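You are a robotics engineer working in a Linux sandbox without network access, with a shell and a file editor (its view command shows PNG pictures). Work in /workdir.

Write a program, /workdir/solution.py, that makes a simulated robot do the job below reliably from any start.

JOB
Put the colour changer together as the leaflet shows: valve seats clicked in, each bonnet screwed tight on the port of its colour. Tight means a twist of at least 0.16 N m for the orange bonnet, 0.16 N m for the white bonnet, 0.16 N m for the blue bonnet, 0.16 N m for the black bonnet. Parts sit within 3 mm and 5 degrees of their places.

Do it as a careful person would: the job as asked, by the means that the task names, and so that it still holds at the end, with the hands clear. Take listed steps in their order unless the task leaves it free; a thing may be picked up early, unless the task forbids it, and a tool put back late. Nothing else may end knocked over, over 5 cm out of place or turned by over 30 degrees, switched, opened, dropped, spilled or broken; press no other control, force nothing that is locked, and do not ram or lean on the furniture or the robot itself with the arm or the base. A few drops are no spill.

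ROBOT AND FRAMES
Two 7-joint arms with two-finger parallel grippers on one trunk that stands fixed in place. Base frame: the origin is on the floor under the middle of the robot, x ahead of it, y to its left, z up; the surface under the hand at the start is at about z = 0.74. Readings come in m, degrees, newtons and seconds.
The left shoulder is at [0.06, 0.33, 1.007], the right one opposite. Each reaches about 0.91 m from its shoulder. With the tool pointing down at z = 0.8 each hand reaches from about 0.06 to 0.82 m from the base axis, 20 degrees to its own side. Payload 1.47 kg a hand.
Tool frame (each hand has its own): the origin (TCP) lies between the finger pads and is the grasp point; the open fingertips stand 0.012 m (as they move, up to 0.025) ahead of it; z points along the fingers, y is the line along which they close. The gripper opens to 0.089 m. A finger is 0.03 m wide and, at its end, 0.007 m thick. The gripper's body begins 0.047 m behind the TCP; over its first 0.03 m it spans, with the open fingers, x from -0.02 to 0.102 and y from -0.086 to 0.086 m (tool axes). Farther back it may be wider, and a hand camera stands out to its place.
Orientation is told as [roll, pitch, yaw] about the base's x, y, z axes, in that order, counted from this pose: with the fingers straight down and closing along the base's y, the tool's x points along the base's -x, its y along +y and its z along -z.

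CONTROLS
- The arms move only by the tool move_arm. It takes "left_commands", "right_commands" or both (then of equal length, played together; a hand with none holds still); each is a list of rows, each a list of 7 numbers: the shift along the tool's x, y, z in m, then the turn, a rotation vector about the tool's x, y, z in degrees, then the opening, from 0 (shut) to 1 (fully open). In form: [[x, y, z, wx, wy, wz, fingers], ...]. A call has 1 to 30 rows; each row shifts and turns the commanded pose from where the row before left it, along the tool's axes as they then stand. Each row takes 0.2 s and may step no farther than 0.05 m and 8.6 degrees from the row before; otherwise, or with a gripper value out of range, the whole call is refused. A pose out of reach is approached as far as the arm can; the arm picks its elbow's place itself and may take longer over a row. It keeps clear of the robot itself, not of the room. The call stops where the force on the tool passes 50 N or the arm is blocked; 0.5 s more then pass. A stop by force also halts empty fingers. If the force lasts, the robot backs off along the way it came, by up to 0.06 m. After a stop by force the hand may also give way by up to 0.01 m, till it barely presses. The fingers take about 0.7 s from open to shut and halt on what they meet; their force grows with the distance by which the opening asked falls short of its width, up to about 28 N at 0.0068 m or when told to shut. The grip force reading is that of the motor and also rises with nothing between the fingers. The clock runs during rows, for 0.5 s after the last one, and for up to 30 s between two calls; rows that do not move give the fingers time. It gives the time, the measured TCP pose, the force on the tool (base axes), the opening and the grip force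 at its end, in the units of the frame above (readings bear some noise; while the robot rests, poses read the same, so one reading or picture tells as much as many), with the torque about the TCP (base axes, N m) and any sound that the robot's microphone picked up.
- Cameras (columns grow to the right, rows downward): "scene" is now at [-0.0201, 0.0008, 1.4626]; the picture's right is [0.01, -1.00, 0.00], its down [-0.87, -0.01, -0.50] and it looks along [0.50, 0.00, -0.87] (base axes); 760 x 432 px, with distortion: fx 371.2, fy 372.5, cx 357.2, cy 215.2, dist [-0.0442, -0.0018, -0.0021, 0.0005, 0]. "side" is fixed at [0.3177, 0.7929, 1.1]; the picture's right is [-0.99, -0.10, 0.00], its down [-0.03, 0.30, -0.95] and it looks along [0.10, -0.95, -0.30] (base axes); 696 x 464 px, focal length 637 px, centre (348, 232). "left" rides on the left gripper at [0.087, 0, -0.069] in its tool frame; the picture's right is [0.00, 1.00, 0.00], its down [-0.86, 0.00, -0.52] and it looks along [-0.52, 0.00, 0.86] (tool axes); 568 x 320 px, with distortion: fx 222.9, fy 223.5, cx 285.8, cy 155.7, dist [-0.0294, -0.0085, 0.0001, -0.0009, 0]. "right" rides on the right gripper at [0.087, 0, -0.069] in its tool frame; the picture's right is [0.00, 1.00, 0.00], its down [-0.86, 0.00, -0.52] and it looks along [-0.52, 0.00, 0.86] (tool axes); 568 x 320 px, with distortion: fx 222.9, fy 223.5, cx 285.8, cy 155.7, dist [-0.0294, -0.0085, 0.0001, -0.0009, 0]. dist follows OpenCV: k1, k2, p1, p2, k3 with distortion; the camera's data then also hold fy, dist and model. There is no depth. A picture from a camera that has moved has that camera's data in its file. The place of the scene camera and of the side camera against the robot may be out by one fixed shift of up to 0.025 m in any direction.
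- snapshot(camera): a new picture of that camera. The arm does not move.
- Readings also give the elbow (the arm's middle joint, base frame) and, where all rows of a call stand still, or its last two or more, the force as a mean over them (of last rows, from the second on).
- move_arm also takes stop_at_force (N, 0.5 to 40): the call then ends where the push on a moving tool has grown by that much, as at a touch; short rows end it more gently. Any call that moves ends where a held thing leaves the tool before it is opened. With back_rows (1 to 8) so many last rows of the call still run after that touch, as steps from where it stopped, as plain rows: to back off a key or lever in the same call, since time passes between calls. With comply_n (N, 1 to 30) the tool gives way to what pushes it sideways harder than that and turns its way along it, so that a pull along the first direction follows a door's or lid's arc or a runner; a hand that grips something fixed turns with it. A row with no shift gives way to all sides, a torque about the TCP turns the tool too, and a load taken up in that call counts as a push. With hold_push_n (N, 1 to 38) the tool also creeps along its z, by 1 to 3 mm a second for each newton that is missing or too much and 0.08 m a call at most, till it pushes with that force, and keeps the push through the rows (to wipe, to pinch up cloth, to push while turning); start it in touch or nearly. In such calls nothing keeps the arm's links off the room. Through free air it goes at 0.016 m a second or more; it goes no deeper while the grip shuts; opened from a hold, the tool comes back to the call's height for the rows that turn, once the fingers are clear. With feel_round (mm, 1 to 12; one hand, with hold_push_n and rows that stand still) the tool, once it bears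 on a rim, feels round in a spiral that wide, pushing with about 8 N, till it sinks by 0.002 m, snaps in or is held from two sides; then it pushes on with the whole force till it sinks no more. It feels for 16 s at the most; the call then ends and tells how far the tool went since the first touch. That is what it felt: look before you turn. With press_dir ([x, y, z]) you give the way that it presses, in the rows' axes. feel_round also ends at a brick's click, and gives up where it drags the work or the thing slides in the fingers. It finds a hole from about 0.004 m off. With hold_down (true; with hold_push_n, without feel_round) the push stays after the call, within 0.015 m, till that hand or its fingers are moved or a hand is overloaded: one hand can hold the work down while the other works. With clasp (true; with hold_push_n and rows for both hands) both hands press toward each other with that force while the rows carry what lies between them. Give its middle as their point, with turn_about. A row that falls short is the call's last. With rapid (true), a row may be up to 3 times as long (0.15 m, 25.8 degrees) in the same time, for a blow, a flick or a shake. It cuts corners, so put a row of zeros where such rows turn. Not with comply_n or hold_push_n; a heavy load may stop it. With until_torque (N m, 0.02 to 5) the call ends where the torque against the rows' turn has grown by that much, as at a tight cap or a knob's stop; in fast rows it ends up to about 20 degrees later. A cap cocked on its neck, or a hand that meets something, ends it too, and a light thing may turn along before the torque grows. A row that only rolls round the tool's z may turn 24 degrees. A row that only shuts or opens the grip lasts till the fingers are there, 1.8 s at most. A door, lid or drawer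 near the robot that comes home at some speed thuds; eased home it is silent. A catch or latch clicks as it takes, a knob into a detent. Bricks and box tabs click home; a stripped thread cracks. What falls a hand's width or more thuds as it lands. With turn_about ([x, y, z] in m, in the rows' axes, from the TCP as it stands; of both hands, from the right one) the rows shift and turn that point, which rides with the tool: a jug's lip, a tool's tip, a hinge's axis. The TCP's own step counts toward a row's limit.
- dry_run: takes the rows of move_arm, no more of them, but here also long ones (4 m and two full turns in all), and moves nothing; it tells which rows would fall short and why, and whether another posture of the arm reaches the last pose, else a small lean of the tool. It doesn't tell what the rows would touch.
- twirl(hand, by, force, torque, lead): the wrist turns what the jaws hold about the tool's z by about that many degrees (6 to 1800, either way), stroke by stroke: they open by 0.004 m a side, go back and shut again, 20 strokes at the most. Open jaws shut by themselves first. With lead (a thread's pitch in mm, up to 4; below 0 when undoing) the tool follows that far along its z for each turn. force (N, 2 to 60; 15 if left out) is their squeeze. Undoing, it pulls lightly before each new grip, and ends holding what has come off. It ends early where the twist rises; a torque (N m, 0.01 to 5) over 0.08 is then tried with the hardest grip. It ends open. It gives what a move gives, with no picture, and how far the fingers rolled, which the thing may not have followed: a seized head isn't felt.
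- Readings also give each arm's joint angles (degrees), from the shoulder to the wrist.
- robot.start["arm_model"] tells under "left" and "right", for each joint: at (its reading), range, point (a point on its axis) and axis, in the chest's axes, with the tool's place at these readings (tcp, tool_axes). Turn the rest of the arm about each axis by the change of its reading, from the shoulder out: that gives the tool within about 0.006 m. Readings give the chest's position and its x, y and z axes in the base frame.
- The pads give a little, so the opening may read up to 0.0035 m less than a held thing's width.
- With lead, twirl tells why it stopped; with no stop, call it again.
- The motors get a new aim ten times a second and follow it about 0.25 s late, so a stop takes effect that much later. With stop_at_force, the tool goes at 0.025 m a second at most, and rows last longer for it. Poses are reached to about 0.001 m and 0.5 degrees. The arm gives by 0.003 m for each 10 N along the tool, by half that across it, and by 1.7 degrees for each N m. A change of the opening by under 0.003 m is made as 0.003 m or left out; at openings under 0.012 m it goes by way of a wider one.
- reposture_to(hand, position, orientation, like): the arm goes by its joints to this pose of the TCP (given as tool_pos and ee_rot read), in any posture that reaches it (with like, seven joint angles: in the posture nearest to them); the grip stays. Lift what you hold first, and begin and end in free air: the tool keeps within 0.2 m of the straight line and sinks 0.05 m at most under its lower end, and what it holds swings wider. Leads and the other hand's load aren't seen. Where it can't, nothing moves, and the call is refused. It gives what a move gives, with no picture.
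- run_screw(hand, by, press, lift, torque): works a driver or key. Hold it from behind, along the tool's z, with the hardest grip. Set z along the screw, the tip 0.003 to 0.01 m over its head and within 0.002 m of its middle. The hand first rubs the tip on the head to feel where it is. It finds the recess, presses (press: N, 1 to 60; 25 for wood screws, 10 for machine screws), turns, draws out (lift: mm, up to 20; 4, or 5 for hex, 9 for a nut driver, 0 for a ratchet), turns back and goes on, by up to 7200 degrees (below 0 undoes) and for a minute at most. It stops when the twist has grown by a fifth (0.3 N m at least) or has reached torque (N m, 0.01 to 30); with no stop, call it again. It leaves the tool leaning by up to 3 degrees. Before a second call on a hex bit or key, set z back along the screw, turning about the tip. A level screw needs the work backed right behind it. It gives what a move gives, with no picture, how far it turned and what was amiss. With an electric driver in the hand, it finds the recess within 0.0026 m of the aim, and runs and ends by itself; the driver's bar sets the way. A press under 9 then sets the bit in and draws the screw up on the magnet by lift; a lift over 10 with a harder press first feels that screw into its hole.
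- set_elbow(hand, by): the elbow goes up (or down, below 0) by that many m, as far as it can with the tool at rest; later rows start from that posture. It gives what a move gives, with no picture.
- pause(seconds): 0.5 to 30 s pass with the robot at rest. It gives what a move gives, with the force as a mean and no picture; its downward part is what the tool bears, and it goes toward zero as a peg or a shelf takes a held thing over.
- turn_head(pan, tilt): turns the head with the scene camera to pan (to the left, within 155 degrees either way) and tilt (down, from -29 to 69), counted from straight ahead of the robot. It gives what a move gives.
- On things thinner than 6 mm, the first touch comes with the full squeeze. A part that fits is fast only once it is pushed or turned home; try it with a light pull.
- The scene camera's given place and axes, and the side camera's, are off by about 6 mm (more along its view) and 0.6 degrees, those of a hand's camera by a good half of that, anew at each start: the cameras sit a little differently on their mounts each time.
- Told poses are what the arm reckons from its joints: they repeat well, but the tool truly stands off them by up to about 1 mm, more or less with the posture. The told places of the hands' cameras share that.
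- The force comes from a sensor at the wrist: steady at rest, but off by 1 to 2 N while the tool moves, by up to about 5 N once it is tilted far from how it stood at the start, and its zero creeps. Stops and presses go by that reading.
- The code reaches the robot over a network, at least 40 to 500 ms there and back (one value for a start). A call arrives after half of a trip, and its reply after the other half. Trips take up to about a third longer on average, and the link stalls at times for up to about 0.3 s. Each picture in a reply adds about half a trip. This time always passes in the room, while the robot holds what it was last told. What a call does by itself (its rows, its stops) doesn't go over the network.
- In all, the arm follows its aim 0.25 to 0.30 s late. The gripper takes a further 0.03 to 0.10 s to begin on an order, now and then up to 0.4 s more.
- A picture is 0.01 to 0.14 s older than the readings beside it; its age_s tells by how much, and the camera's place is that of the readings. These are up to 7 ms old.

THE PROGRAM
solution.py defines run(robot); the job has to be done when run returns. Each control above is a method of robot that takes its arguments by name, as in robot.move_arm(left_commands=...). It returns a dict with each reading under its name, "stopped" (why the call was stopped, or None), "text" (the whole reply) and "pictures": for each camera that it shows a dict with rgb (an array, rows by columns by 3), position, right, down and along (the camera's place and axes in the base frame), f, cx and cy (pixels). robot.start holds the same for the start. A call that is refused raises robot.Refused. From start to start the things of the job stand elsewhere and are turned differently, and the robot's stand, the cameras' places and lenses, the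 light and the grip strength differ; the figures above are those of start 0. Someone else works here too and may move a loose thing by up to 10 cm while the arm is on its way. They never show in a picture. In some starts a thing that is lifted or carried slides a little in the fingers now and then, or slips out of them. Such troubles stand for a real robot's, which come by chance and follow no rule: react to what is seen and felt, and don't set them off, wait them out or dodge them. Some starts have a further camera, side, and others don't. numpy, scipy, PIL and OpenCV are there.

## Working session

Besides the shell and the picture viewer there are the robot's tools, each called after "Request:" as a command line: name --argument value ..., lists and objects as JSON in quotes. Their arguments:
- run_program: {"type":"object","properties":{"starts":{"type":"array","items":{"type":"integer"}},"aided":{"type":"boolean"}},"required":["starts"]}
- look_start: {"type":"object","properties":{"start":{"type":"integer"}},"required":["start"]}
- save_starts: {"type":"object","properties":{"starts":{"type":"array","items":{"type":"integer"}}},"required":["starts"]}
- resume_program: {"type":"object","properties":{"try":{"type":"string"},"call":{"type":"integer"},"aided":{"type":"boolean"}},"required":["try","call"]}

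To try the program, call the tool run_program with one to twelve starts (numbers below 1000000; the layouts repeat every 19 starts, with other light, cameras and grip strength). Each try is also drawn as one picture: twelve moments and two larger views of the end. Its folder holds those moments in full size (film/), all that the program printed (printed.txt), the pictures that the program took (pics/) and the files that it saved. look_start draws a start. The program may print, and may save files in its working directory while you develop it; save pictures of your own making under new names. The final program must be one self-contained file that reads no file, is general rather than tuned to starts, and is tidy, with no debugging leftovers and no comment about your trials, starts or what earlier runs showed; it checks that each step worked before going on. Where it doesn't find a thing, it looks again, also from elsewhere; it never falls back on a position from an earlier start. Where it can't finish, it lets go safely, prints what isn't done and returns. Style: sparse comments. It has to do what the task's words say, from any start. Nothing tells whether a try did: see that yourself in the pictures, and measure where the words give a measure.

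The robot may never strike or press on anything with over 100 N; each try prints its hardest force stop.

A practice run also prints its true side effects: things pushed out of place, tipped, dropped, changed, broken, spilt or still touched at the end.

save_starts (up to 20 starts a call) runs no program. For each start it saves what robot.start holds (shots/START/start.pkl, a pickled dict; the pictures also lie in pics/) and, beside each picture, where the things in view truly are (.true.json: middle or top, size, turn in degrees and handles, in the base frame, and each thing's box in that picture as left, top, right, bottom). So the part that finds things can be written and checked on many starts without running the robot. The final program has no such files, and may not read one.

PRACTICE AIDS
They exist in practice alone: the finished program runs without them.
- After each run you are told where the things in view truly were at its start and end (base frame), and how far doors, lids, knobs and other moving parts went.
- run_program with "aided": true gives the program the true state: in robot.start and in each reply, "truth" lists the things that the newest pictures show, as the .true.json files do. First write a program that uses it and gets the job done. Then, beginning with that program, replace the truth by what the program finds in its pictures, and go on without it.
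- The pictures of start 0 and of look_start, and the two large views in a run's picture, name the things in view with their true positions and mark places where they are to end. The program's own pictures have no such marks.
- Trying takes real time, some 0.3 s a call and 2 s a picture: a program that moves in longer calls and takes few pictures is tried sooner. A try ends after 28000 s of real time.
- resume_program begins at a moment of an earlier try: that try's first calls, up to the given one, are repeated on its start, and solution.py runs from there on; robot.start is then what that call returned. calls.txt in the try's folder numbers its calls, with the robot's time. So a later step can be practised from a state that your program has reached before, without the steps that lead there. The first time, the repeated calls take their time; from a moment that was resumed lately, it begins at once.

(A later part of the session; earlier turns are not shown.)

```bash
cd /workdir; cat src/30_scene.py src/40_arm.py
```

```text
# ---------------------------------------------------------------- the fixed things

@dataclass
class Fixture:
    """Something that stands level: its middle and its turn in radians."""
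    centre: np.ndarray
    yaw: float
    score: float = 0.0

    @property
    def axes(self):
        return spin(UP * self.yaw)

    def local(self, points):
        return (points - self.centre) @ self.axes

    def world(self, points):
        return np.asarray(points) @ self.axes.T + self.centre

    def nudged(self, x):
        return Fixture(self.centre + x[:3], self.yaw + x[3], self.score)

    def port(self, name):
        return self.world([0, PORTS[name], 0])


def box_corners(low, high):
    return np.array(list(itertools.product(*zip(low, high))), float)


def ring_outline(view, manifold):
    """The coloured rings round the ports, in the manifold's frame, less what the necks hide."""
    eye = manifold.local(view.place)
    rings = []
    for name, offset in PORTS.items():
        out, middle = circle(40), np.array([0, offset, 0])
        points = middle + 23 * MM * out
        lifted = points + (eye - points) * (NECK_TOP - BLOCK_TOP) / eye[2]
        ring = Outline(points, out, np.full(40, PAINT[name]), np.full(40, ANY))
        rings.append(ring.only(np.linalg.norm((lifted - middle)[:, :2], axis=1) > 16 * MM))
    return joined(rings)


def stand_outline(view=None, stand=None):
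    corners = np.array([[-45, -75, 0], [45, -75, 0], [45, 75, 0], [-45, 75, 0]]) * MM
    return joined([straight_edge(corners[i], corners[(i + 1) % 4], 24 if i % 2 else 14, WHITE) for i in range(4)])


def leaflet_outline(view=None, leaflet=None):
    """Its foot and the start of its sides; x points away from its face."""
    foot = straight_edge(np.array([0, 0.21, 0]), np.array([0, -0.21, 0]), 60, WHITE)
    rise = np.linspace(0.01, 0.1, 12)[:, None] * [np.sin(LEAFLET_LEAN), 0, np.cos(LEAFLET_LEAN)]
    sides = [Outline(rise + [0, 0.21 * s, 0], np.tile([0, s, 1e-6], (12, 1)), np.full(12, WHITE), np.full(12, ANY))
             for s in (-1, 1)]
    return joined([foot] + sides)


def scan(view, outline_of, guess, span, turns, gap):
    """The best place for a fixture within span of a guess, over some turns in degrees."""
    middle = view.pixels(guess.centre)
    count = int(span / view.pixel_size(guess.centre) / gap) + 1
    shifts = np.array(list(itertools.product(np.arange(-count, count + 1) * gap, repeat=2)))
    best = Fixture(guess.centre, guess.yaw, -1)
    for turn in turns:
        yaw = guess.yaw + np.radians(turn)
        fit = view.match(outline_of(view, guess).moved(spin(UP * yaw), guess.centre), gap, shifts)
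        if fit.max() > best.score:
            best = Fixture(view.on_level(middle + shifts[fit.argmax()], guess.centre[2]), yaw, fit.max())
    return best


def fixture_edges(view, outline_of, fixture, reach):
    outline = outline_of(view, fixture)
    return (outline.points, *view.edges(outline.moved(fixture.axes, fixture.centre), reach))


def settle(view, outline_of, fixture, reaches=(4, 2, 1.5), spread=(0.01, 0.01, 0.3 * MM, 0.05)):
    """Fits a fixture to the edges in a picture."""
    x = np.zeros(4)
    for reach in reaches:
        points, uv, normal, weight = fixture_edges(view, outline_of, fixture.nudged(x), reach)
        x = solve(lambda y: (((view.pixels(fixture.nudged(y).world(points)) - uv) * normal).sum(1), weight),
                  spread, x, 3)
    fitted = fixture.nudged(x)
    fitted.score = view.match(outline_of(view, fitted).moved(fitted.axes, fitted.centre))[0]
    return fitted


def top_view(view, colour, z, step):
    """A colour gate mapped onto a level plane over the bench, with the cells' places."""
    x, y = np.meshgrid(np.arange(0.12, 0.9, step), np.arange(-0.5, 0.55, step), indexing="ij")
    cells = np.stack([x, y, 0 * x + z], -1)
    uv = view.pixels(cells)
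    return lookup(view.gate(colour, 1.3), uv) * lookup(view.clear, uv), cells


def find_manifold(view):
    step = 2 * MM
    r = np.hypot(*np.mgrid[-13:14, -13:14]) * step
    ring, core = ((r > 15 * MM) & (r < 23 * MM)).astype(np.float32), (r < 9 * MM).astype(np.float32)
    rings = {}
    for name, hollow, weight in (("orange", 0.7, 1), ("white", 0.3, 0.4), ("blue", 0.7, 1), ("black", 0, 0.4)):
        plane, cells = top_view(view, PAINT[name], BLOCK_TOP, step)
        rings[name] = weight * cv2.filter2D(plane, -1, ring / ring.sum() - hollow * core / core.sum())
    best = Fixture(np.zeros(3), 0, -1)
    for yaw in np.radians(np.arange(-60, 60, 1.5)):
        total = sum(cv2.warpAffine(rings[name], np.array([[1, 0, -offset * np.cos(yaw) / step],
                                                          [0, 1, offset * np.sin(yaw) / step]]), plane.shape[::-1])
                    for name, offset in PORTS.items())
        if total.max() > best.score:
            best = Fixture(cells[np.unravel_index(total.argmax(), total.shape)], yaw, total.max())
    return settle(view, ring_outline, best, (2, 1.5)) if best.score > 1 else None


def calibrate(views, manifolds, known=np.zeros(6)):
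    """A hand camera's mounting error and the manifold's place, from sights of its rings."""
    spread = [3 * MM] * 3 + [0.008] * 3 + [0.03, 0.03, 0.5 * MM, 0.05]
    guess = Fixture(np.mean([m.centre for m in manifolds], 0) * [1, 1, 0] + UP * BLOCK_TOP,
                    np.mean([m.yaw for m in manifolds]))
    x = np.r_[known, np.zeros(4)]
    for reach in (2, 2, 1.5):
        sights = [fixture_edges(v, ring_outline, m, reach) for v, m in zip(views, manifolds)]

        def residuals(y):
            r = []
            for view, (points, uv, normal, _) in zip(views, sights):
                view.mount(y[:6])
                r.append(((view.pixels(guess.nudged(y[6:]).world(points)) - uv) * normal).sum(1))
            return np.concatenate(r), 0.3 * np.concatenate([s[3] for s in sights])

        x = solve(residuals, spread, x, 8)
        r, weight = residuals(x)
        manifolds = [settle(v, ring_outline, guess.nudged(x[6:]), (2,)) for v in views]
    return x[:6], guess.nudged(x[6:]), np.median(np.abs(r[weight > 0.1]))


# ---------------------------------------------------------------- the arms

FULL_OPENING = 0.089
DOWN = np.diag([-1.0, 1.0, -1.0])


class Setback(Exception):
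    """A step did not go as planned; the work has to be looked at again."""


class GiveUp(Exception):
    """The job can't be finished."""


def fingertip(width):
    """How far the fingertips stand ahead of the TCP."""
    return np.interp(width, [0, 0.009, 0.027, 0.045, 0.054, 0.071, 0.089],
                     [0.0243, 0.025, 0.025, 0.0236, 0.022, 0.0184, 0.0122])


def finger_boxes(width):
    tip, y = fingertip(width), width / 2
    return [((-0.015, y, tip - 0.018), (0.015, y + 0.007, tip)),
            ((-0.015, y, tip - 0.052), (0.015, y + 0.013, tip - 0.016)),
            ((-0.019, y, tip - 0.085), (0.019, y + 0.036, tip - 0.055))]


@functools.lru_cache(maxsize=None)
def hand_points(width):
    """Points on the surface of the fingers, the gripper, its camera and the wrist, in the tool's frame."""
    def skin(low, high, pitch):
        grid = np.array(list(itertools.product(*(np.linspace(a, b, int(np.ceil((b - a) / pitch)) + 1)
                                                 for a, b in zip(low, high)))))
        return grid[(np.isclose(grid, low) | np.isclose(grid, high)).any(1)]

    finger = np.concatenate([skin(*box, pitch) for box, pitch in zip(finger_boxes(width), (0.009, 0.015, 0.02))])
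    wrist = [circle(10) * 0.05 + UP * z for z in np.arange(-0.3, -0.15, 0.035)]
    return np.concatenate([finger, finger * [1, -1, 1], *wrist,
                           skin((-0.037, -0.055, -0.15), (0.037, 0.055, -0.078), 0.028),
                           skin((0.066, -0.018, -0.092), (0.102, 0.018, -0.05), 0.021)])


@dataclass
class Pose:
    place: np.ndarray
    axes: np.ndarray

    def shifted(self, shift):
        return Pose(self.place + shift, self.axes)

    def raised(self, height):
        return self.shifted(UP * height)

    def at_least(self, z):
        return self.raised(max(0.0, z - self.place[2]))

    def world(self, points):
        return points @ self.axes.T + self.place

    def split(self):
        """The axes as a lean from straight down (a rotation vector) after a yaw in degrees."""
        lean = np.cross(-UP, self.axes[:, 2])
        lean = unit(lean) * np.arctan2(np.linalg.norm(lean), -self.axes[2, 2])
        upright = spin(-lean) @ self.axes @ DOWN
        return lean, np.degrees(np.arctan2(upright[1, 0], upright[0, 0]))


def pointing_down(yaw, lean=np.zeros(3)):
    return spin(lean) @ spin(UP * np.radians(yaw)) @ DOWN


def rows_along(start, poses, opening, step=0.04):
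    rows = []
    for pose in poses:
        turn = Rotation.from_matrix(start.axes.T @ pose.axes).as_rotvec()
        shift = pose.place - start.place
        count = int(max(1, np.ceil(np.linalg.norm(shift) / step), np.ceil(np.degrees(np.linalg.norm(turn)) / 8.3)))
        for i in range(count):
            axes = start.axes @ spin(turn * i / count)
            rows.append([*(shift @ axes / count), *np.degrees(turn / count), opening / FULL_OPENING])
        start = pose
    return np.array(rows).tolist()


class Arm:
    def __init__(self, robot, side):
        self.robot, self.side = robot, side
        self.outward = 1 if side == "left" else -1
        model, chest = robot.start["arm_model"][side], np.array(robot.start["chest position"])
        axes = np.array(robot.start["chest axes"], float)
        self.zero, self.limits = np.array(model["at"]), np.array(model["range"])
        self.pivots, self.hinges = np.array(model["point"]) @ axes + chest, unit(np.array(model["axis"]) @ axes)
        self.tool = Pose(np.array(model["tcp"]) @ axes + chest,
                         Rotation.from_matrix((np.array(model["tool_axes"]) @ axes).T).as_matrix())
        self.opening = FULL_OPENING
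        self.mount_error = self.manifold = None
        self.held = self.lost = None
        self.clicks = []
        self.read(robot.start)

    def read(self, reply):
        self.pose = Pose(np.array(reply[self.side + "_tool_pos"], float),
                         Rotation.from_euler("xyz", reply[self.side + "_ee_rot"], degrees=True).as_matrix() @ DOWN)
        self.width = reply[self.side + "_gripper_width"]
        self.joints = np.array(reply[self.side + "_joint angles"], float)
        self.force = np.array(reply[self.side + "_ft_force"], float)
        self.twist = reply[self.side + "_wrist_torque"][2]
        self.clicks += re.findall("snap|pop", str(reply.get("heard")))
        return reply

    def forward(self, joints):
        """The tool's pose, and each joint's point and axis."""
        axes, shift, pivots, hinges = np.eye(3), np.zeros(3), np.empty((7, 3)), np.empty((7, 3))
        for i, angle in enumerate(np.radians(joints - self.zero)):
            pivots[i], hinges[i] = axes @ self.pivots[i] + shift, axes @ self.hinges[i]
            axes = axes @ spin(self.hinges[i] * angle)
            shift = pivots[i] - axes @ self.pivots[i]
        return Pose(axes @ self.tool.place + shift, axes @ self.tool.axes), pivots, hinges

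    def distance(self, point):
        return np.linalg.norm((point - self.pivots[0])[:2])

    def bearing(self, point):
        return np.degrees(np.arctan2(*(point - self.pivots[0])[1::-1]))

    def roll(self, pose):
        """The wrist's roll, from 0 to 360 between its end stops."""
        return (pose.split()[1] - self.bearing(pose.place)) % 360

    def posture(self, pose, margin=12):
        """Joint angles with the elbow up for a pose, or None where it lies too near a limit."""
        sense = self.hinges[0, 2]
        joints = np.array([sense * self.bearing(pose.place), 0, 0, 120, 0, 60, sense * (180 - self.roll(pose))])
        for _ in range(40):
            now, pivots, hinges = self.forward(joints)
            error = np.r_[pose.place - now.place, 0.3 * cv2.Rodrigues(pose.axes @ now.axes.T)[0][:, 0]]
            if np.linalg.norm(error) < 0.2 * MM:
                inside = (joints > self.limits[:, 0] + margin) & (joints < self.limits[:, 1] - margin)
                above_bench = pivots[4, 2] > TABLE + 0.085 and pivots[4, 0] > 0.14
                return joints if inside.all() and joints[3] > 15 + margin and above_bench else None
            J = np.vstack([np.cross(hinges, now.place - pivots).T, 0.3 * hinges.T])
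            J[:, 2] = 0
            change = np.degrees(J.T @ np.linalg.solve(J @ J.T + 1e-5 * np.eye(6), error))
            joints = joints + change / max(1, np.abs(change).max() / 20)
        return None

    def glide(self, start, end):
        """Poses on the straight line between two, rolling the way that the wrist's stops allow."""
        leans, rolls = np.array([start.split()[0], end.split()[0]]), np.array([self.roll(start), self.roll(end)])
        count = int(max(np.linalg.norm(end.place - start.place) / 0.04, abs(rolls[1] - rolls[0]) / 7.5,
                        np.degrees(np.linalg.norm(leans[1] - leans[0])) / 7.5)) + 1
        poses = []
        for t in np.arange(1, count + 1) / count:
            mix = np.array([1 - t, t])
            place = mix @ [start.place, end.place]
            poses.append(Pose(place, pointing_down(mix @ rolls + self.bearing(place), mix @ leans)))
        return poses

    def send(self, rows, **options):
        for i in range(0, len(rows), 30):
            reply = self.read(self.robot.move_arm(**{self.side + "_commands": rows[i:i + 30]}, **options))
            if reply["stopped"]:
                break
        self.check_held(reply)
        return reply

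    def check_held(self, reply):
        if self.held and (self.width < self.held.width - 6 * MM or "left the tool" in (reply["stopped"] or "")):
            self.lost, self.held = self.held.part(self.pose), None
            raise Setback(f"the {self.lost.kind.name} slipped out of the {self.side} hand")

    def raise_elbow(self):
        """Rows let the elbow drift aside, toward the joints' stops."""
        if abs(self.joints[2]) > 20:
            self.check_held(self.read(self.robot.set_elbow(hand=self.side, by=0.3)))

    def can_follow(self, poses):
        rows = rows_along(self.pose, poses, self.opening)
        if len(rows) > 30:
            rows = []
            start = self.pose
            for pose in poses[(len(poses) - 1) % (len(poses) // 30 + 1)::len(poses) // 30 + 1]:
                turn = Rotation.from_matrix(start.axes.T @ pose.axes).as_rotvec(degrees=True)
                rows.append([*((pose.place - start.place) @ start.axes), *turn, self.opening / FULL_OPENING])
                start = pose
        return f"{self.side} hand would fall short" not in self.robot.dry_run(
            **{self.side + "_commands": np.array(rows).tolist()})

    def follow(self, poses, step=0.04):
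        reply = self.send(rows_along(self.pose, poses, self.opening, step))
        if (reply["stopped"] or np.linalg.norm(self.pose.place - poses[-1].place) > 8 * MM
                or angle_between(self.pose.axes, poses[-1].axes) > 4):
            raise Setback(f"the {self.side} hand did not get there: {reply['stopped'] or 'out of reach'}")

    def settle_at(self, pose, within=0.4 * MM):
        for _ in range(3):
            if np.linalg.norm(self.pose.place - pose.place) < within and angle_between(self.pose.axes, pose.axes) < 0.5:
                break
            self.follow([pose], 0.02)

    def swing_to(self, pose, joints):
        reply = self.read(self.robot.reposture_to(
            hand=self.side, position=pose.place.tolist(), like=joints.tolist(),
            orientation=Rotation.from_matrix(pose.axes @ DOWN).as_euler("xyz", degrees=True).tolist()))
        self.check_held(reply)

    def lower(self, goal, force, gently=0.0):
        """Goes down to a pose, the last stretch gently, and tells whether a touch stopped it."""
        self.settle_at(goal.at_least(self.pose.place[2]))
        near = goal.raised(min(gently, max(0.0, self.pose.place[2] - goal.place[2])))
        rows = rows_along(self.pose, [near], self.opening, 0.005) + rows_along(near, [goal], self.opening, 0.0015)
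        return bool(self.send(rows, stop_at_force=force)["stopped"])

    def lift(self, height, step=0.03):
        self.send(rows_along(self.pose, [self.pose.raised(height)], self.opening, step))

    def still(self, count):
        return [[0, 0, 0, 0, 0, 0, self.opening / FULL_OPENING]] * count

    def press(self, force, rows=10, **options):
        return self.send(self.still(rows), hold_push_n=force, press_dir=(-self.pose.axes[2]).tolist(), **options)

    def set_fingers(self, opening):
        self.opening, self.held = min(opening, FULL_OPENING), None
        self.send(self.still(1))
```

```bash
cd /workdir; cat src/50_world.py
```

```text
# ---------------------------------------------------------------- what is where

MANIFOLD_BOXES = (((-0.041, -0.146, -0.048), (0.041, 0.146, -0.039)), ((-0.025, -0.125, -0.048), (0.025, 0.125, 0)),
                  ((0, -0.1, -0.048), (0.04, 0.1, -0.018)))
FITTING_BOX = (0.025, -0.008, -0.034), (0.042, 0.008, -0.018)
STAND_BOX = (-0.045, -0.075, -0.01), (0.045, 0.075, 0)
SLEEVES, PEGS = (np.array([[x, y, 0] for y in (-0.05, 0, 0.05)]) for x in (0.024, -0.024))
STAND_POSTS = np.concatenate([SLEEVES, PEGS])
GOOD_MATCH = 0.3


def box_distance(points, low, high):
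    out = np.maximum(np.subtract(low, points), points - high)
    return np.linalg.norm(np.maximum(out, 0), axis=1) + np.minimum(out.max(1), 0)


def cylinder_distance(points, centre, axis, radius, half):
    offset = points - centre
    along = offset @ axis
    out, beyond = np.sqrt(np.maximum((offset ** 2).sum(1) - along ** 2, 0)) - radius, np.abs(along) - half
    return np.hypot(np.maximum(out, 0), np.maximum(beyond, 0)) + np.minimum(np.maximum(out, beyond), 0)


def part_points(part, grow=0.0):
    rims = [circle(12) * (r * MM + grow) + UP * (z * MM + np.sign(z) * grow)
            for low, high, r, _, _ in part.kind.tubes for z in (low, high)]
    return np.concatenate(rims) @ frame(part.axis, heading(0)).T + part.centre


class World:
    def __init__(self):
        self.manifold = self.leaflet = self.stand = None
        self.loose = []
        self.fitted = {port: [] for port in PORTS}
        self.bench_edge = self.bare_cells = None
        self.last_seen = {}
        self.phantoms = []      # (kind, place) of sightings that a closer look or a grasp disproved

    def home(self, kind, port):
        return Part(kind, self.manifold.port(port) * [1, 1, 0] + UP * (TABLE + kind.home * MM), UP)

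    def shift(self, by):
        for thing in filter(None, [self.manifold, self.leaflet, self.stand, *self.loose]):
            thing.centre = thing.centre + by
        self.bench_edge, self.bare_cells = self.bench_edge + by[:2], self.bare_cells + by

    def fitted_parts(self):
        return [self.home(kind, port) for port, kinds in self.fitted.items() for kind in kinds]

    def missing(self, kind):
        return kind.count - sum(kind in kinds for kinds in self.fitted.values())

    def unfound(self, kind):
        return self.missing(kind) - sum(part.kind is kind for part in self.loose)

    def leaflet_distance(self, points):
        x, y, z = self.leaflet.local(points).T
        return np.max([z * np.sin(LEAFLET_LEAN) - x * np.cos(LEAFLET_LEAN), np.abs(y) - 0.21, z - 0.265, x - 0.2], 0)

    def room(self, points, skip=None):
        """Each point's distance from everything on the bench but one part."""
        room = self.leaflet_distance(points) - 8 * MM
        robot_side = np.maximum(points[:, 0] - 0.18, points[:, 2] - TABLE - 0.06)
        room = np.minimum(room, robot_side + 0.02 * (points[:, 0] > 0.18))
        low = points[:, 2] < TABLE + 0.14
        p = points[low]
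        if not len(p):
            return room
        near = [box_distance(self.manifold.local(p), *box) for box in MANIFOLD_BOXES]
        cylinders = [(self.manifold.port(port), UP, 13.5 * MM, NECK_TOP - BLOCK_TOP) for port in PORTS]
        cylinders += [(q.centre, q.axis, q.kind.radius + MM, q.kind.half) for q in self.loose + self.fitted_parts()
                      if q is not skip]
        if self.stand:
            near.append(box_distance(self.stand.local(p), *STAND_BOX))
            cylinders += [(post, UP, 6 * MM, 24 * MM) for post in self.stand.world(SLEEVES)]
            cylinders += [(post, UP, 3.5 * MM, 10 * MM) for post in self.stand.world(PEGS)]
        first, last = p.min(0) - 0.08, p.max(0) + 0.08
        near += [cylinder_distance(p, *c) for c in cylinders if (c[0] > first).all() and (c[0] < last).all()]
        room[low] = np.minimum(room[low], np.min(near, 0))
        return room

    def floors(self, point):
        """The heights of the level surfaces that may carry a part seen at a point."""
        surfaces = [(self.manifold, *box) for box in MANIFOLD_BOXES[:2]] + [(self.stand, *STAND_BOX)] * bool(self.stand)
        floors = [TABLE]
        for fixture, low, high in surfaces:
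            inside = (np.array(high[:2]) - np.abs(fixture.local(point)[:2])).min()
            if inside > -0.012:
                floors = floors * int(inside < 0.015) + [fixture.centre[2] + high[2]]
        return floors

    def on_bench(self, points):
        normals = unit(np.roll(self.bench_edge, -1, 0) - self.bench_edge) @ [[0, 1], [-1, 0]]
        return ((points[..., None, :2] - self.bench_edge) * normals).sum(-1).min(-1)

    def paint_manifold(self, view, mask):
        for box in MANIFOLD_BOXES:
            view.cover(mask, self.manifold.world(box_corners(*box)), 1)

    def paint_ports(self, view, mask):
        for port in PORTS:
            neck = self.manifold.port(port) + 13.5 * MM * circle(12)
            view.cover(mask, np.concatenate([neck, neck + UP * (NECK_TOP - BLOCK_TOP)]), 1)
            view.cover(mask, self.manifold.world(box_corners(*FITTING_BOX) + [0, PORTS[port], 0]), 1)
        for part in self.fitted_parts():
            view.cover(mask, part_points(part, 1.5 * MM), 1)

    def work_area(self, view):
        """The pixels in which a loose part may show."""
        rows, columns = np.mgrid[:view.height:4, :view.width:4]
        ground = view.on_level(np.stack([columns, rows], -1) + 1.5, TABLE + 0.015).reshape(-1, 3)
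        beside = self.manifold.local(ground)
        inside = ((self.on_bench(ground) > -0.012) & (self.leaflet_distance(ground) > 0.008)
                  & (np.abs(beside[:, 1]) < 0.48) & (beside[:, 0] < 0.12))
        area = cv2.resize(inside.reshape(rows.shape).astype(np.float32), None, fx=4, fy=4,
                          interpolation=cv2.INTER_NEAREST)
        return area[:view.height, :view.width] * view.clear

    def on_posts(self, view, kind):
        """Needles in the stand's sleeves, or springs on its pegs."""
        posts, rise, hidden = (SLEEVES, 22 * MM, 23 * MM) if kind is NEEDLE else (PEGS, 10 * MM, -1 * MM)
        found = []
        for post in self.stand.world(posts):
            if lookup(view.clear, view.pixels(post[None] + UP * rise))[0]:
                part = refine(Part(kind, post + UP * rise, UP, sunk_to=STAND_TOP + hidden), [view])
                found += [part] * int(np.linalg.norm((part.centre - post)[:2]) < 6 * MM)
        return found

    def detect(self, view, wanted, least, close=True):
        """Up to so many parts of each kind that a picture shows besides the known ones, the surest first."""
        taken = np.zeros_like(view.clear)
        self.paint_ports(view, taken)
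        if not close:
            self.paint_manifold(view, taken)
        for part in self.loose:
            view.cover(taken, part_points(part), 1)
        allowed = self.work_area(view) * (1 - taken)
        candidates = []
        for kind, count in wanted.items():
            for uv in seeds(view, kind, allowed, count + 4):
                floors = {floor for z in (TABLE, BLOCK_TOP) for floor in self.floors(view.on_level(uv, z + 0.012))
                          if (floor > TABLE + 0.03) == (z > TABLE)} or {TABLE}
                candidates += search(view, kind, uv, [pose for floor in floors for pose in rests(kind, floor)])[:1]
            if self.stand and kind in (NEEDLE, SPRING):
                candidates += self.on_posts(view, kind)
        found = []
        for part in sorted(candidates, key=lambda p: -p.merit - 6 * p.kind.half):
            body = np.zeros_like(taken)
            view.cover(body, part_points(part), 1)
            if (part.score > least - 0.1 * (part.sunk_to > 0) and (body * taken).sum() < 0.45 * body.sum()
                    and self.may_be_at(part) and not view.on_stripe(part)
                    and sum(p.kind is part.kind for p in found) < wanted[part.kind]):
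                taken = np.maximum(taken, body)
                found.append(part)
        return found

    def may_be_at(self, part):
        return (self.on_bench(part.centre) > -0.005 and self.room(part.centre[None])[0] > -2 * MM - (part.sunk_to > 0)
                and all(kind is not part.kind or np.linalg.norm(place - part.centre) > 0.012
                        for kind, place in self.phantoms))

    def track(self, view, part, span=0.013):
        """A known part's place in a close picture, or None where it doesn't show there."""
        turns = (0,) if abs(part.axis[2]) > 0.95 else (0, 0.25, -0.25)
        found = search(view, part.kind, view.pixels(part.centre),
                       [(part.centre[2], spin(UP * turn) @ part.axis) for turn in turns], span, part.sunk_to, 1)
        return found[0] if found and found[0].score > (0.13 if part.kind is SPRING else 0.2) else None

    def identify(self, views, guess):
        """The pose that explains several close pictures best, for a part near a guess; None if none does."""
        kind = guess.kind
        poses = [pose for floor in self.floors(guess.centre) for pose in rests(kind, floor)]
        options = [p for view in views for p in search(view, kind, view.pixels(guess.centre), poses, 0.013, best=4)]
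        options += [Part(kind, p.centre, -p.axis) for p in options if abs(p.axis[2]) < 0.3 and kind is not SPRING]
        if self.stand and kind in (NEEDLE, SPRING):
            options += [p for p in self.on_posts(views[0], kind) if np.linalg.norm(p.centre - guess.centre) < 0.02]
        options = sorted((refine(p, views) for p in options), key=lambda p: -p.merit)
        if not options:
            return None
        best = options[0]
        askew = max((refine(p, views, free=1) for p in options[:3]), key=lambda p: p.score)
        if askew.score > 1.2 * best.score and askew.centre[2] > TABLE + 0.8 * min(kind.radius, kind.half):
            best = askew
        if kind in BONNETS.values() and abs(best.axis[2]) < 0.3 and end_shade(best, views) < -0.1:
            best = refine(Part(kind, best.centre, -best.axis), views)
        return best if best.score > 0.22 else None

    def forget(self, part, phantom=False):
        self.loose = [p for p in self.loose if p is not part]
        self.phantoms += [(part.kind, part.centre)] * phantom
        if not part.doubtful:
            self.last_seen[part.kind] = part.centre

    def update(self, view, target):
        """Follows the stand and the target's neighbours in a close picture, and drops those that are gone."""
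        if self.stand:
            stand = settle(view, stand_outline, self.stand, (6, 3, 2))
            if stand.score > GOOD_MATCH and lookup(view.clear, view.pixels(stand.world(STAND_POSTS))).sum() > 3:
                self.stand = stand
        for part in list(self.loose):
            if (part is not target and np.linalg.norm(part.centre - view.place) < 0.3
                    and lookup(view.clear, view.pixels(part_points(part, 4 * MM))).min() > 0.5):
                if lookup(view.gate(BENCH, 1.3), view.pixels(part_points(part, -3 * MM))).mean() > 0.75:
                    self.forget(part)
                elif np.linalg.norm(part.centre - target.centre) < 0.1:
                    seen = self.track(view, part)
                    if seen and seen.score > GOOD_MATCH:
                        part.centre, part.axis = seen.centre, seen.axis

    def find_leaflet(self, view):
        guess = Fixture(self.manifold.world([0.1, 0, TABLE - BLOCK_TOP]), self.manifold.yaw)
        view.clear, clear = view.clear.copy(), view.clear
        hidden = np.zeros_like(clear)
        self.paint_manifold(view, hidden)
        self.paint_ports(view, hidden)
        view.clear *= 1 - hidden
        leaflet = settle(view, leaflet_outline, scan(view, leaflet_outline, guess, 0.14, np.arange(-30, 31, 2), 2.6))
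        view.clear = clear
        self.leaflet = leaflet

    def find_stand(self, view):
        step = 4 * MM
        pale, cells = top_view(view, WHITE, STAND_TOP, step)
        flat = cells.reshape(-1, 3)
        usable = ((self.on_bench(flat) > 0) & (self.leaflet.local(flat)[:, 0] < -0.01)
                  & (box_distance(self.manifold.local(flat) * [1, 1, 0], (-0.04, -0.14, -1), (0.1, 0.14, 1)) > 0))
        patch = cv2.blur(pale * usable.reshape(pale.shape), (19, 19))
        guess = Fixture(cells[np.unravel_index(patch.argmax(), patch.shape)], 0.0)
        stand = settle(view, stand_outline, scan(view, stand_outline, guess, 0.06, np.arange(-90, 90, 4), 2.6))
        if stand.score < 0.2:
            return
        if self.stand:
            stand.yaw += np.pi * round((self.stand.yaw - stand.yaw) / np.pi)
            for part in self.loose:
                if part.sunk_to:
                    part.centre = stand.world(self.stand.local(part.centre))
            self.stand = stand
        else:
            fits = []
            for self.stand in (stand, stand.nudged(np.array([0, 0, 0, np.pi]))):
                fits.append((sum(p.score for p in self.on_posts(view, NEEDLE)), self.stand))
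            self.stand = max(fits, key=lambda fit: fit[0])[1]

    def find_bench(self, view):
        step = 4 * MM
        bench, cells = top_view(view, BENCH, TABLE, step)
        bench = cv2.morphologyEx((cv2.blur(bench, (3, 3)) > 0.5).astype(np.uint8), cv2.MORPH_OPEN, np.ones((3, 3)))
        count, labels, stats, _ = cv2.connectedComponentsWithStats(cv2.dilate(bench, np.ones((7, 7))))
        bench *= labels == 1 + stats[1:, cv2.CC_STAT_AREA].argmax()
        hull = cv2.convexHull(cells[bench > 0][:, :2].astype(np.float32))
        self.bench_edge = cv2.approxPolyDP(hull, 3 * MM, True)[:, 0].astype(float)
        return bench, cells

    def take_survey(self, view):
        """Everything on the bench, from a picture of the whole of it."""
        if self.leaflet is None:
            self.find_leaflet(view)
        bench, cells = self.find_bench(view)
        self.find_stand(view)
        for part in list(self.loose):
            if lookup(view.gate(BENCH, 1.3), view.pixels(part_points(part, -3 * MM))).mean() > 0.85:
                self.forget(part)
        self.loose += self.detect(view, {kind: self.unfound(kind) for kind in KINDS if self.unfound(kind) > 0},
                                  0.22, close=False)
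        known = np.zeros_like(view.clear)
        for part in self.loose:
            view.cover(known, part_points(part, 8 * MM), 1)
        bare = ((bench > 0) | (lookup(known, view.pixels(cells)) > 0.5)).astype(np.uint8)
        bare = cv2.morphologyEx(bare, cv2.MORPH_CLOSE, np.ones((6, 6)))
        space = cv2.distanceTransform(np.pad(bare, 1), cv2.DIST_L2, 5)[1:-1, 1:-1] * 4 * MM
        self.bare_cells = cells[::3, ::3][space[::3, ::3] > 0.035]
```

```bash
cd /workdir; cat src/60_plan.py src/70_job.py
```

```text
# ---------------------------------------------------------------- grips and plans

@dataclass(eq=False)
class Grip:
    """Where a held part sits in the tool's frame."""
    kind: Kind
    centre: np.ndarray
    axis: np.ndarray
    width: float
    slant: float        # degrees between the part's axis and the way back along the fingers
    cost: float = 0.0

    @property
    def lengthwise(self):
        return abs(self.axis[1]) > 0.9

    def part(self, pose):
        return Part(self.kind, pose.world(self.centre), pose.axes @ self.axis)

    def pose(self, part, closing):
        """The tool's pose on a part, with the fingers closing as nearly as can be along a way."""
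        if self.lengthwise:
            axes = frame(part.axis, UP) @ frame(self.axis, -UP).T
        else:
            axes = frame(part.axis, closing) @ frame(self.axis, heading(90)).T
        return Pose(part.centre - axes @ self.centre, axes)

    def poses(self, part):
        """All poses on a part in which the fingers point downward or level."""
        if part.kind is SPRING and part.axis[2] < -0.5:
            part = Part(SPRING, part.centre, -part.axis)
        if abs(part.axis[2]) > 0.9:
            ways = [] if self.lengthwise else [heading(a) for a in range(0, 360, 15)]
        else:
            ways = [np.cross(UP, part.axis) * s for s in ((1,) if self.lengthwise else (1, -1))]
        parts = [part] + [Part(SPRING, part.centre, -part.axis)] * (part.kind is SPRING and len(ways) == 2)
        poses = [self.pose(p, way) for p in parts for way in ways]
        return [pose for pose in poses if pose.axes[2, 2] < -0.25 + 0.3 * (part.tilt < 10)]


@functools.lru_cache(maxsize=None)
def grips(kind):
    width, (low, high) = 2 * kind.radius, kind.hold
    tip, radius = fingertip(width), kind.radius / MM
    found = [Grip(kind, np.array([0, 0, tip + (high - kind.bite) * MM]), -UP, width, 0)]
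    for slant in (20, 35, 45, -45, 55, -55, -70, 70, 80, 90, -90, 110, -110, 135, -135, 160, -160):
        axis = heading(0, slant - 90)
        side = heading(0, slant) * np.sign(slant)
        corners = np.array([[x, 0, tip / MM] for x in (-15, 15)])
        for beyond, lowest in itertools.product({radius - 2.5, min(radius - 2.5, 6), min(radius - 2.5, 10)},
                                                np.arange(high - 8, -kind.half / MM - 14, -4)):
            centre = side * ((corners @ side).max() - beyond) + axis * ((corners @ axis).min() - lowest)
            line = centre + np.outer(np.arange(low + 0.25, high, 0.5), axis)
            contact = 0.5 * ((np.abs(line[:, 0]) < 14) & (line[:, 2] < tip / MM - 1.5)
                             & (line[:, 2] > tip / MM - 32)).sum()
            if contact >= 6.5:
                found.append(Grip(kind, centre * MM, axis, width, slant,
                                  0.3 + 0.1 * (min(18, high - low) - min(contact, 18)) + 0.05 * (radius - beyond)))
    length = 2 * kind.half
    for side, shift in itertools.product((1, -1), (0, 0.009, -0.009)):
        found.append(Grip(kind, np.array([shift, 0, fingertip(length) - min(kind.radius - 2.5 * MM, 7 * MM)]),
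                          heading(90) * side, length, 90, 2 + 50 * abs(shift)))
    return found


@dataclass
class Move:
    """A part's way from where it rests to a port or to another place on the bench."""
    part: Part
    arm: Arm
    grip: Grip
    opening: float
    take: Pose
    put: Pose
    short: float        # how far over its final place the part is let go
    into_port: bool
    cost: float


MOUTHS = {SEAT: 60, NEEDLE: 72, SPRING: 90, STRAINER: 60}
LEAST_DEPTH = {SEAT: 5, NEEDLE: 12, SPRING: 6, STRAINER: 8}


def entry_height(kind):
    """How far over its home a part's lower end meets what it goes into or over."""
    return (MOUTHS.get(kind, 60) - kind.home) * MM + kind.half


def release_height(kind):
    """How far over its home a part is deep enough in to be let go."""
    return entry_height(kind) - LEAST_DEPTH.get(kind, 5) * MM


class Planner:
    def __init__(self, world, arms):
        self.world, self.arms = world, arms

    def room(self, pose, opening, skip=None, lifts=(0, 0.012, 0.03, 0.06)):
        """The hand's least distance from things on its way down to a pose; below 0 where it can't go."""
        points = pose.world(hand_points(round(opening, 3)))
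        over = points[:, 2] - TABLE - np.where(np.linalg.norm(points - pose.place, axis=1) > 0.045, 6 * MM, 1.5 * MM)
        if over.min() < 0:
            return over.min()
        return self.world.room(np.concatenate([points + UP * lift for lift in lifts]), skip).min() - 1 * MM

    def strain(self, arm, pose, lift=0.07):
        """How awkward a pose is for an arm; None where it can't take it and rise from it."""
        if arm.distance(pose.place - 0.25 * pose.axes[:, 2]) > 0.74:
            return None
        low, high = arm.posture(pose), arm.posture(pose.raised(lift), 6)
        if low is None or high is None:
            return None
        pivots = arm.forward(low)[1]
        forearm = np.concatenate([np.linspace(pivots[3], pivots[4], 6), pivots[5:]])
        if self.world.room(forearm).min() < 0.06:
            return None
        near_limit = np.minimum(low - arm.limits[:, 0], arm.limits[:, 1] - low)
        return float(ramp(near_limit, 35, 10).sum() + 2 * ramp(low[3], 65, 30) + ramp(np.abs(low[5]), 30, 5))

    def takes(self, part, slants):
        """The clear ways to take a part, the roomiest first."""
        found = []
        for grip in grips(part.kind):
            for pose in grip.poses(part) if slants(grip) else ():
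                for gap in (5.5 * MM, 3 * MM):
                    room = self.room(pose, grip.width + 2 * gap, part)
                    if room > 0:
                        cost = grip.cost + 2 * ramp(room, 12 * MM, 0) + 1.5 * (gap < 4 * MM)
                        found.append((cost, grip, grip.width + 2 * gap, pose))
                    if room > 3 * MM or room < -4 * MM:
                        break
        return sorted(found, key=lambda f: f[0])

    def port_poses(self, grip, port, skip):
        """The clear poses that bring a held part home or well into its port, with their costs."""
        kind, found = grip.kind, []
        home = self.world.home(kind, port)
        for pose in grip.poses(home):
            for short in np.linspace(0, release_height(kind), 3 if kind in MOUTHS else 1):
                room = self.room(pose.raised(short), grip.width + 6 * MM, skip, (0, 0.02, 0.05))
                if room > 0:
                    found.append((ramp(room, 8 * MM, 0) + 150 * short, pose.raised(short), short))
                    break
        return found

    def spots(self, part, port, arms, count=7):
        """Free places on the bench that these arms reach, the handiest first."""
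        cells = self.world.bare_cells
        room = self.world.room(cells + UP * 0.006, part)
        cost = (3 * np.linalg.norm(cells - part.centre, axis=1) + 2 * ramp(room, 0.07, 0.025)
                + 2 * np.linalg.norm(cells - self.world.manifold.port(port), axis=1)
                + 2 * ramp(self.world.on_bench(cells), 0.11, 0.04)
                + 2 * ramp(self.world.leaflet_distance(cells), 0.15, 0.05))
        usable = room > part.kind.radius + 0.008
        for arm in arms:
            reach = np.linalg.norm((cells - arm.pivots[0])[:, :2], axis=1)
            usable &= (reach > 0.27) & (reach < 0.66)
            cost += 2 * ramp(reach, 0.58, 0.68)
        chosen = []
        for cell in cells[usable][np.argsort(cost[usable])]:
            if all(np.linalg.norm(cell - other) > 0.05 for other in chosen):
                chosen.append(cell)
                if len(chosen) == count:
                    break
        return chosen

    def fitters(self, kind, port):
        """The arms that can work on a port from above."""
        home = self.world.home(kind, port)
        return [arm for arm in self.arms if any(
            self.strain(arm, pose, 0.05) is not None for pose in grips(kind)[0].poses(home)[::6])]

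    def best_move(self, part, takes, puts_for, into_port, tries=40):
        """Pairs a way to take a part with a way to put it; puts_for gives (cost, pose, short) for a grip."""
        best, puts_for = None, functools.lru_cache(maxsize=None)(puts_for)
        strains = {}
        for cost, grip, opening, take in takes:
            if best and (cost > best.cost or tries <= 0):
                break
            for arm in self.arms if puts_for(grip) else ():
                strain = self.strain(arm, take)
                if strain is None:
                    continue
                tries -= 1
                first = (cost + strain + 0.4 * (arm.mount_error is None) + 0.8 * (arm.pose.place[2] > 1.0)
                         + 0.002 * abs(arm.roll(take) - arm.roll(arm.pose)))
                puts = [(extra + 0.005 * abs(arm.roll(put) - arm.roll(take)), put, short)
                        for extra, put, short in puts_for(grip)]
                for extra, put, short in sorted(puts, key=lambda p: p[0]):
                    if best and first + extra > best.cost:
                        break
                    if (arm, id(put)) not in strains:
                        strains[arm, id(put)] = self.strain(arm, put, 0.05)
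                    if strains[arm, id(put)] is not None:
                        total = first + extra + strains[arm, id(put)]
                        if not best or total < best.cost:
                            best = Move(part, arm, grip, opening, take, put, short, into_port, total)
        return best

    def into_port(self, part, port):
        def allowed(grip):
            if part.kind in MOUTHS:
                return not grip.lengthwise and -50 < grip.slant <= 90 and (grip.slant == 0) == (part.tilt < 25)
            return grip.slant == 0
        return self.best_move(part, self.takes(part, allowed), lambda g: self.port_poses(g, port, part), True)

    def bench_poses(self, grip, rest, skip, drop):
        """The clear poses that set a held part down as rest, from up to drop above it."""
        found = []
        if self.world.room(part_points(rest), skip).min() > 8 * MM:
            for pose in grip.poses(rest):
                lowest = pose.world(hand_points(round(grip.width, 3)))[:, 2].min()
                over = max(0.0, TABLE + 7 * MM - lowest) * (drop > 0)
                room = self.room(pose.raised(over), grip.width + 8 * MM, skip, (0, 0.03)) if over <= drop else -1
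                if room > 3 * MM:
                    found.append((2 * ramp(room, 20 * MM, 0) + 100 * over, pose.raised(over), over))
        return found

    def stand_up(self, part, port):
        if part.kind is NEEDLE or part.tilt > 125:
            return None
        takes = self.takes(part, lambda g: not g.lengthwise and (
            g.slant == 0 if part.tilt < 25 else 30 < abs(g.slant) <= 70))
        for spot in self.spots(part, port, self.fitters(part.kind, port)[:1] if takes else ()) if takes else ():
            rest = Part(part.kind, spot + UP * part.kind.half, UP)
            if np.linalg.norm(rest.centre - part.centre) > 0.04 or part.tilt > 25:
                move = self.best_move(part, takes, lambda g: self.bench_poses(g, rest, part, 0), False, 12)
                if move:
                    return move
        return None

    def lay_down(self, part, port):
        """Lays a part where the next move can be made from."""
        takes = self.takes(part, lambda g: abs(g.slant) >= 45)[:60]
        loose = self.world.loose
        height, slope = part.kind.lying[0]
        for spot in self.spots(part, port, self.fitters(part.kind, port)[:1], 4) if takes else ():
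            for direction in (180, 135, 225, 90, 270, 0):
                rest = Part(part.kind, spot + UP * height * MM, heading(direction, slope))
                move = self.best_move(part, takes, lambda g: self.bench_poses(g, rest, part, 0.025), False, 12)
                if move:
                    self.world.loose = [p for p in loose if p is not part] + [rest]
                    onward = self.into_port(rest, port) or self.stand_up(rest, port)
                    self.world.loose = loose
                    if onward:
                        return move
        return None

    def make_room(self, part, port):
        """Moves the nearest neighbour of a part that can't be taken."""
        for other in sorted(self.world.loose, key=lambda p: np.linalg.norm(p.centre - part.centre))[1:4]:
            if np.linalg.norm(other.centre - part.centre) < 0.08 and not other.sunk_to:
                move = self.stand_up(other, port) or self.lay_down(other, port)
                if move:
                    return move
        return None

    def plan(self, part, port):
        return self.into_port(part, port) or self.stand_up(part, port) or self.lay_down(part, port)


# ---------------------------------------------------------------- moving about and looking

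class Workplace:
    def __init__(self, robot):
        self.robot = robot
        self.arms = [Arm(robot, side) for side in ("left", "right")]
        self.world = World()
        self.planner = Planner(self.world, self.arms)
        self.bench_colours = {}
        self.move = None

    def picture(self, camera):
        picture = self.robot.snapshot(camera=camera)["pictures"][camera]
        colour = bench_colour(picture["rgb"])
        if colour is not None:
            self.bench_colours[camera] = colour
        if camera not in self.bench_colours:
            raise Setback(f"the {camera} camera does not see the bench")
        return View(picture, self.bench_colours[camera])

    def hand_picture(self, arm):
        view = self.picture(arm.side)
        if arm.mount_error is not None:
            view.mount(arm.mount_error)
        for (low, high), side in itertools.product(finger_boxes(arm.width), (1, -1)):
            corners = box_corners(np.subtract(low, [MM, 0.5 * MM, MM]), np.add(high, MM))
            view.cover(view.clear, arm.pose.world(corners * [1, side, 1]), 0)
        return view

    def clearance(self, arm, poses):
        points = hand_points(round(arm.opening if arm.held is None else arm.width, 3))
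        if arm.held:
            points = np.concatenate([points, part_points(Part(arm.held.kind, arm.held.centre, arm.held.axis))])
        points = np.concatenate([pose.world(points) for pose in poses])
        room = points[:, 2].min() - TABLE
        return min(room, self.world.room(points).min()) if self.world.leaflet else room - 0.15

    def route(self, arm, goal):
        """Up and across to over a goal, as low as is clear."""
        margin = 0.012 if arm.held else 0.022
        for detour in (0, 0.08, 0.16):
            for z in np.arange(min(arm.pose.place[2], goal.place[2]), 1.12, 0.008):
                start, end = arm.pose.at_least(z), goal.at_least(z)
                poses = arm.glide(start, end)
                if detour:
                    middle = poses[len(poses) // 2].shifted(np.array([-detour, 0, 0]))
                    poses = arm.glide(start, middle) + arm.glide(middle, end)
                if self.clearance(arm, [start, end]) > margin and self.clearance(arm, poses) > margin:
                    return [start] + poses
        raise Setback(f"no clear way for the {arm.side} hand")

    def hover(self, arm, goal):
        """Brings a hand to a pose, or as low over it as is clear, with the other hand out of the way."""
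        self.park(self.arms[arm is self.arms[0]])
        self.go(arm, goal)

    def go(self, arm, goal):
        arm.raise_elbow()
        poses = self.route(arm, goal)
        goal = poses[-1]
        if (arm.held or abs(arm.joints[2]) < 35) and arm.can_follow(poses):
            arm.follow(poses)
            return
        for z in np.arange(0.93, 1.1, 0.04):
            start, end = arm.posture(arm.pose.at_least(z), 0), arm.posture(goal.at_least(z), 0)
            if end is None:
                break
            start = arm.joints if start is None else start
            swing = [arm.forward(start + (end - start) * t)[0] for t in np.linspace(0, 1, 15)]
            if self.clearance(arm, swing) > 0.03:
                arm.lift(max(0.0, z - arm.pose.place[2]))
                try:
                    arm.swing_to(goal.at_least(z), end)
                except self.robot.Refused:
                    break
                arm.follow([goal])
                return
        poses = self.route(arm, goal)
        if not arm.can_follow(poses):
            raise Setback(f"the {arm.side} arm can't get there")
        arm.follow(poses)

    def park(self, arm):
        place = arm.pivots[0] + [0.27, 0.2 * arm.outward, 0.03]
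        if np.linalg.norm(arm.pose.place - place) > 0.03:
            roll = np.clip(arm.roll(arm.pose), 60, 300)
            self.go(arm, Pose(place, pointing_down(arm.bearing(place) + roll)))

    def viewpoint(self, arm, target, roll, height, aside):
        """A clear pose with the fingers down over a target, or aside toward the camera; None if there is none."""
        wanted = target + UP * height - aside * heading(arm.bearing(target) + roll)
        out = (wanted - arm.pivots[0]) * [1, 1, 0]
        reach = np.linalg.norm(out)
        place = wanted + out * (np.clip(reach, 0.22, 0.66) / reach - 1)
        for lift in (0, 0.02, 0.04):
            pose = Pose(place + UP * lift, pointing_down(arm.bearing(place) + roll))
            if (np.linalg.norm(place - wanted) < 0.07 and self.clearance(arm, [pose]) > 0.023
                    and arm.posture(pose) is not None):
                return pose
        return None

    def look(self, arm, target, roll=None, height=0.1, aside=0.0):
        roll = arm.roll(arm.pose) if roll is None else roll
        arm.opening = FULL_OPENING
        if arm.width < FULL_OPENING - 0.01 and self.clearance(arm, [arm.pose]) < 0.01:
            arm.opening = arm.width
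            arm.lift(0.06)
            arm.opening = FULL_OPENING
        for other in sorted([np.clip(roll, 25, 335), *range(30, 331, 30)], key=lambda r: abs(r - roll)):
            pose = self.viewpoint(arm, target, other, height, aside)
            if pose:
                self.hover(arm, pose)
                return self.hand_picture(arm)
        raise Setback(f"the {arm.side} hand can't look there")

    def calibrate(self, arm):
        """Looks at the ports from all sides to learn how the hand's camera is mounted."""
        if arm.mount_error is not None:
            self.world.manifold = arm.manifold
            return
        world, views, sights = self.world, [], []
        target = min((world.manifold.world([0, y, 0]) for y in (-0.03, 0.03)), key=arm.distance)
        first_time = all(a.mount_error is None for a in self.arms)
        rolls = (30, 30, 100, 170, 240, 310)
        for i, roll in enumerate(rolls if arm.outward > 0 else 360 - np.array(rolls)):
            view = self.look(arm, target - heading(0) * 0.07 * (i == 0), roll, 0.11 + 0.07 * (i == 0))
            sight = scan(view, ring_outline, world.manifold, 0.04 if i == 0 else 0.015, (-2, 0, 2), 5.2)
            sight = settle(view, ring_outline, sight, (8, 4, 2), (0.01, 0.01, 0.004, 0.05))
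            if sight.score > 0.25:
                views.append(view)
                sights.append(sight)
                if first_time and len(views) == 1:
                    shift = (sight.centre - world.manifold.centre) * [1, 1, 0]
                    world.shift(shift)
                    target = target + shift
        if len(views) < 3:
            raise Setback(f"the {arm.side} camera does not make out the ports")
        arm.mount_error, arm.manifold, misfit = calibrate(views, sights)
        if first_time:
            world.shift(arm.manifold.centre - world.manifold.centre)
        world.manifold = arm.manifold

    def survey(self):
        for arm in self.arms:
            self.park(arm)
        world = self.world
        for pan, tilt in ((0, 58), (15, 50), (-15, 50)):
            self.robot.turn_head(pan=pan, tilt=tilt)
            view = self.picture("scene")
            if world.manifold is None:
                seen = find_manifold(view)
            else:
                seen = scan(view, ring_outline, world.manifold, 0.05, (0,), 1.3)
            if seen is not None:
                seen = settle(view, ring_outline, seen, (2, 1.5), (0.02, 0.02, 0.01, 0.05))
                if world.manifold is None:
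                    world.manifold = Fixture(seen.centre * [1, 1, 0] + UP * BLOCK_TOP, seen.yaw)
                view.place = view.place + world.manifold.centre - seen.centre
                world.take_survey(view)
                return view
        raise Setback("the manifold is not to be seen")
```

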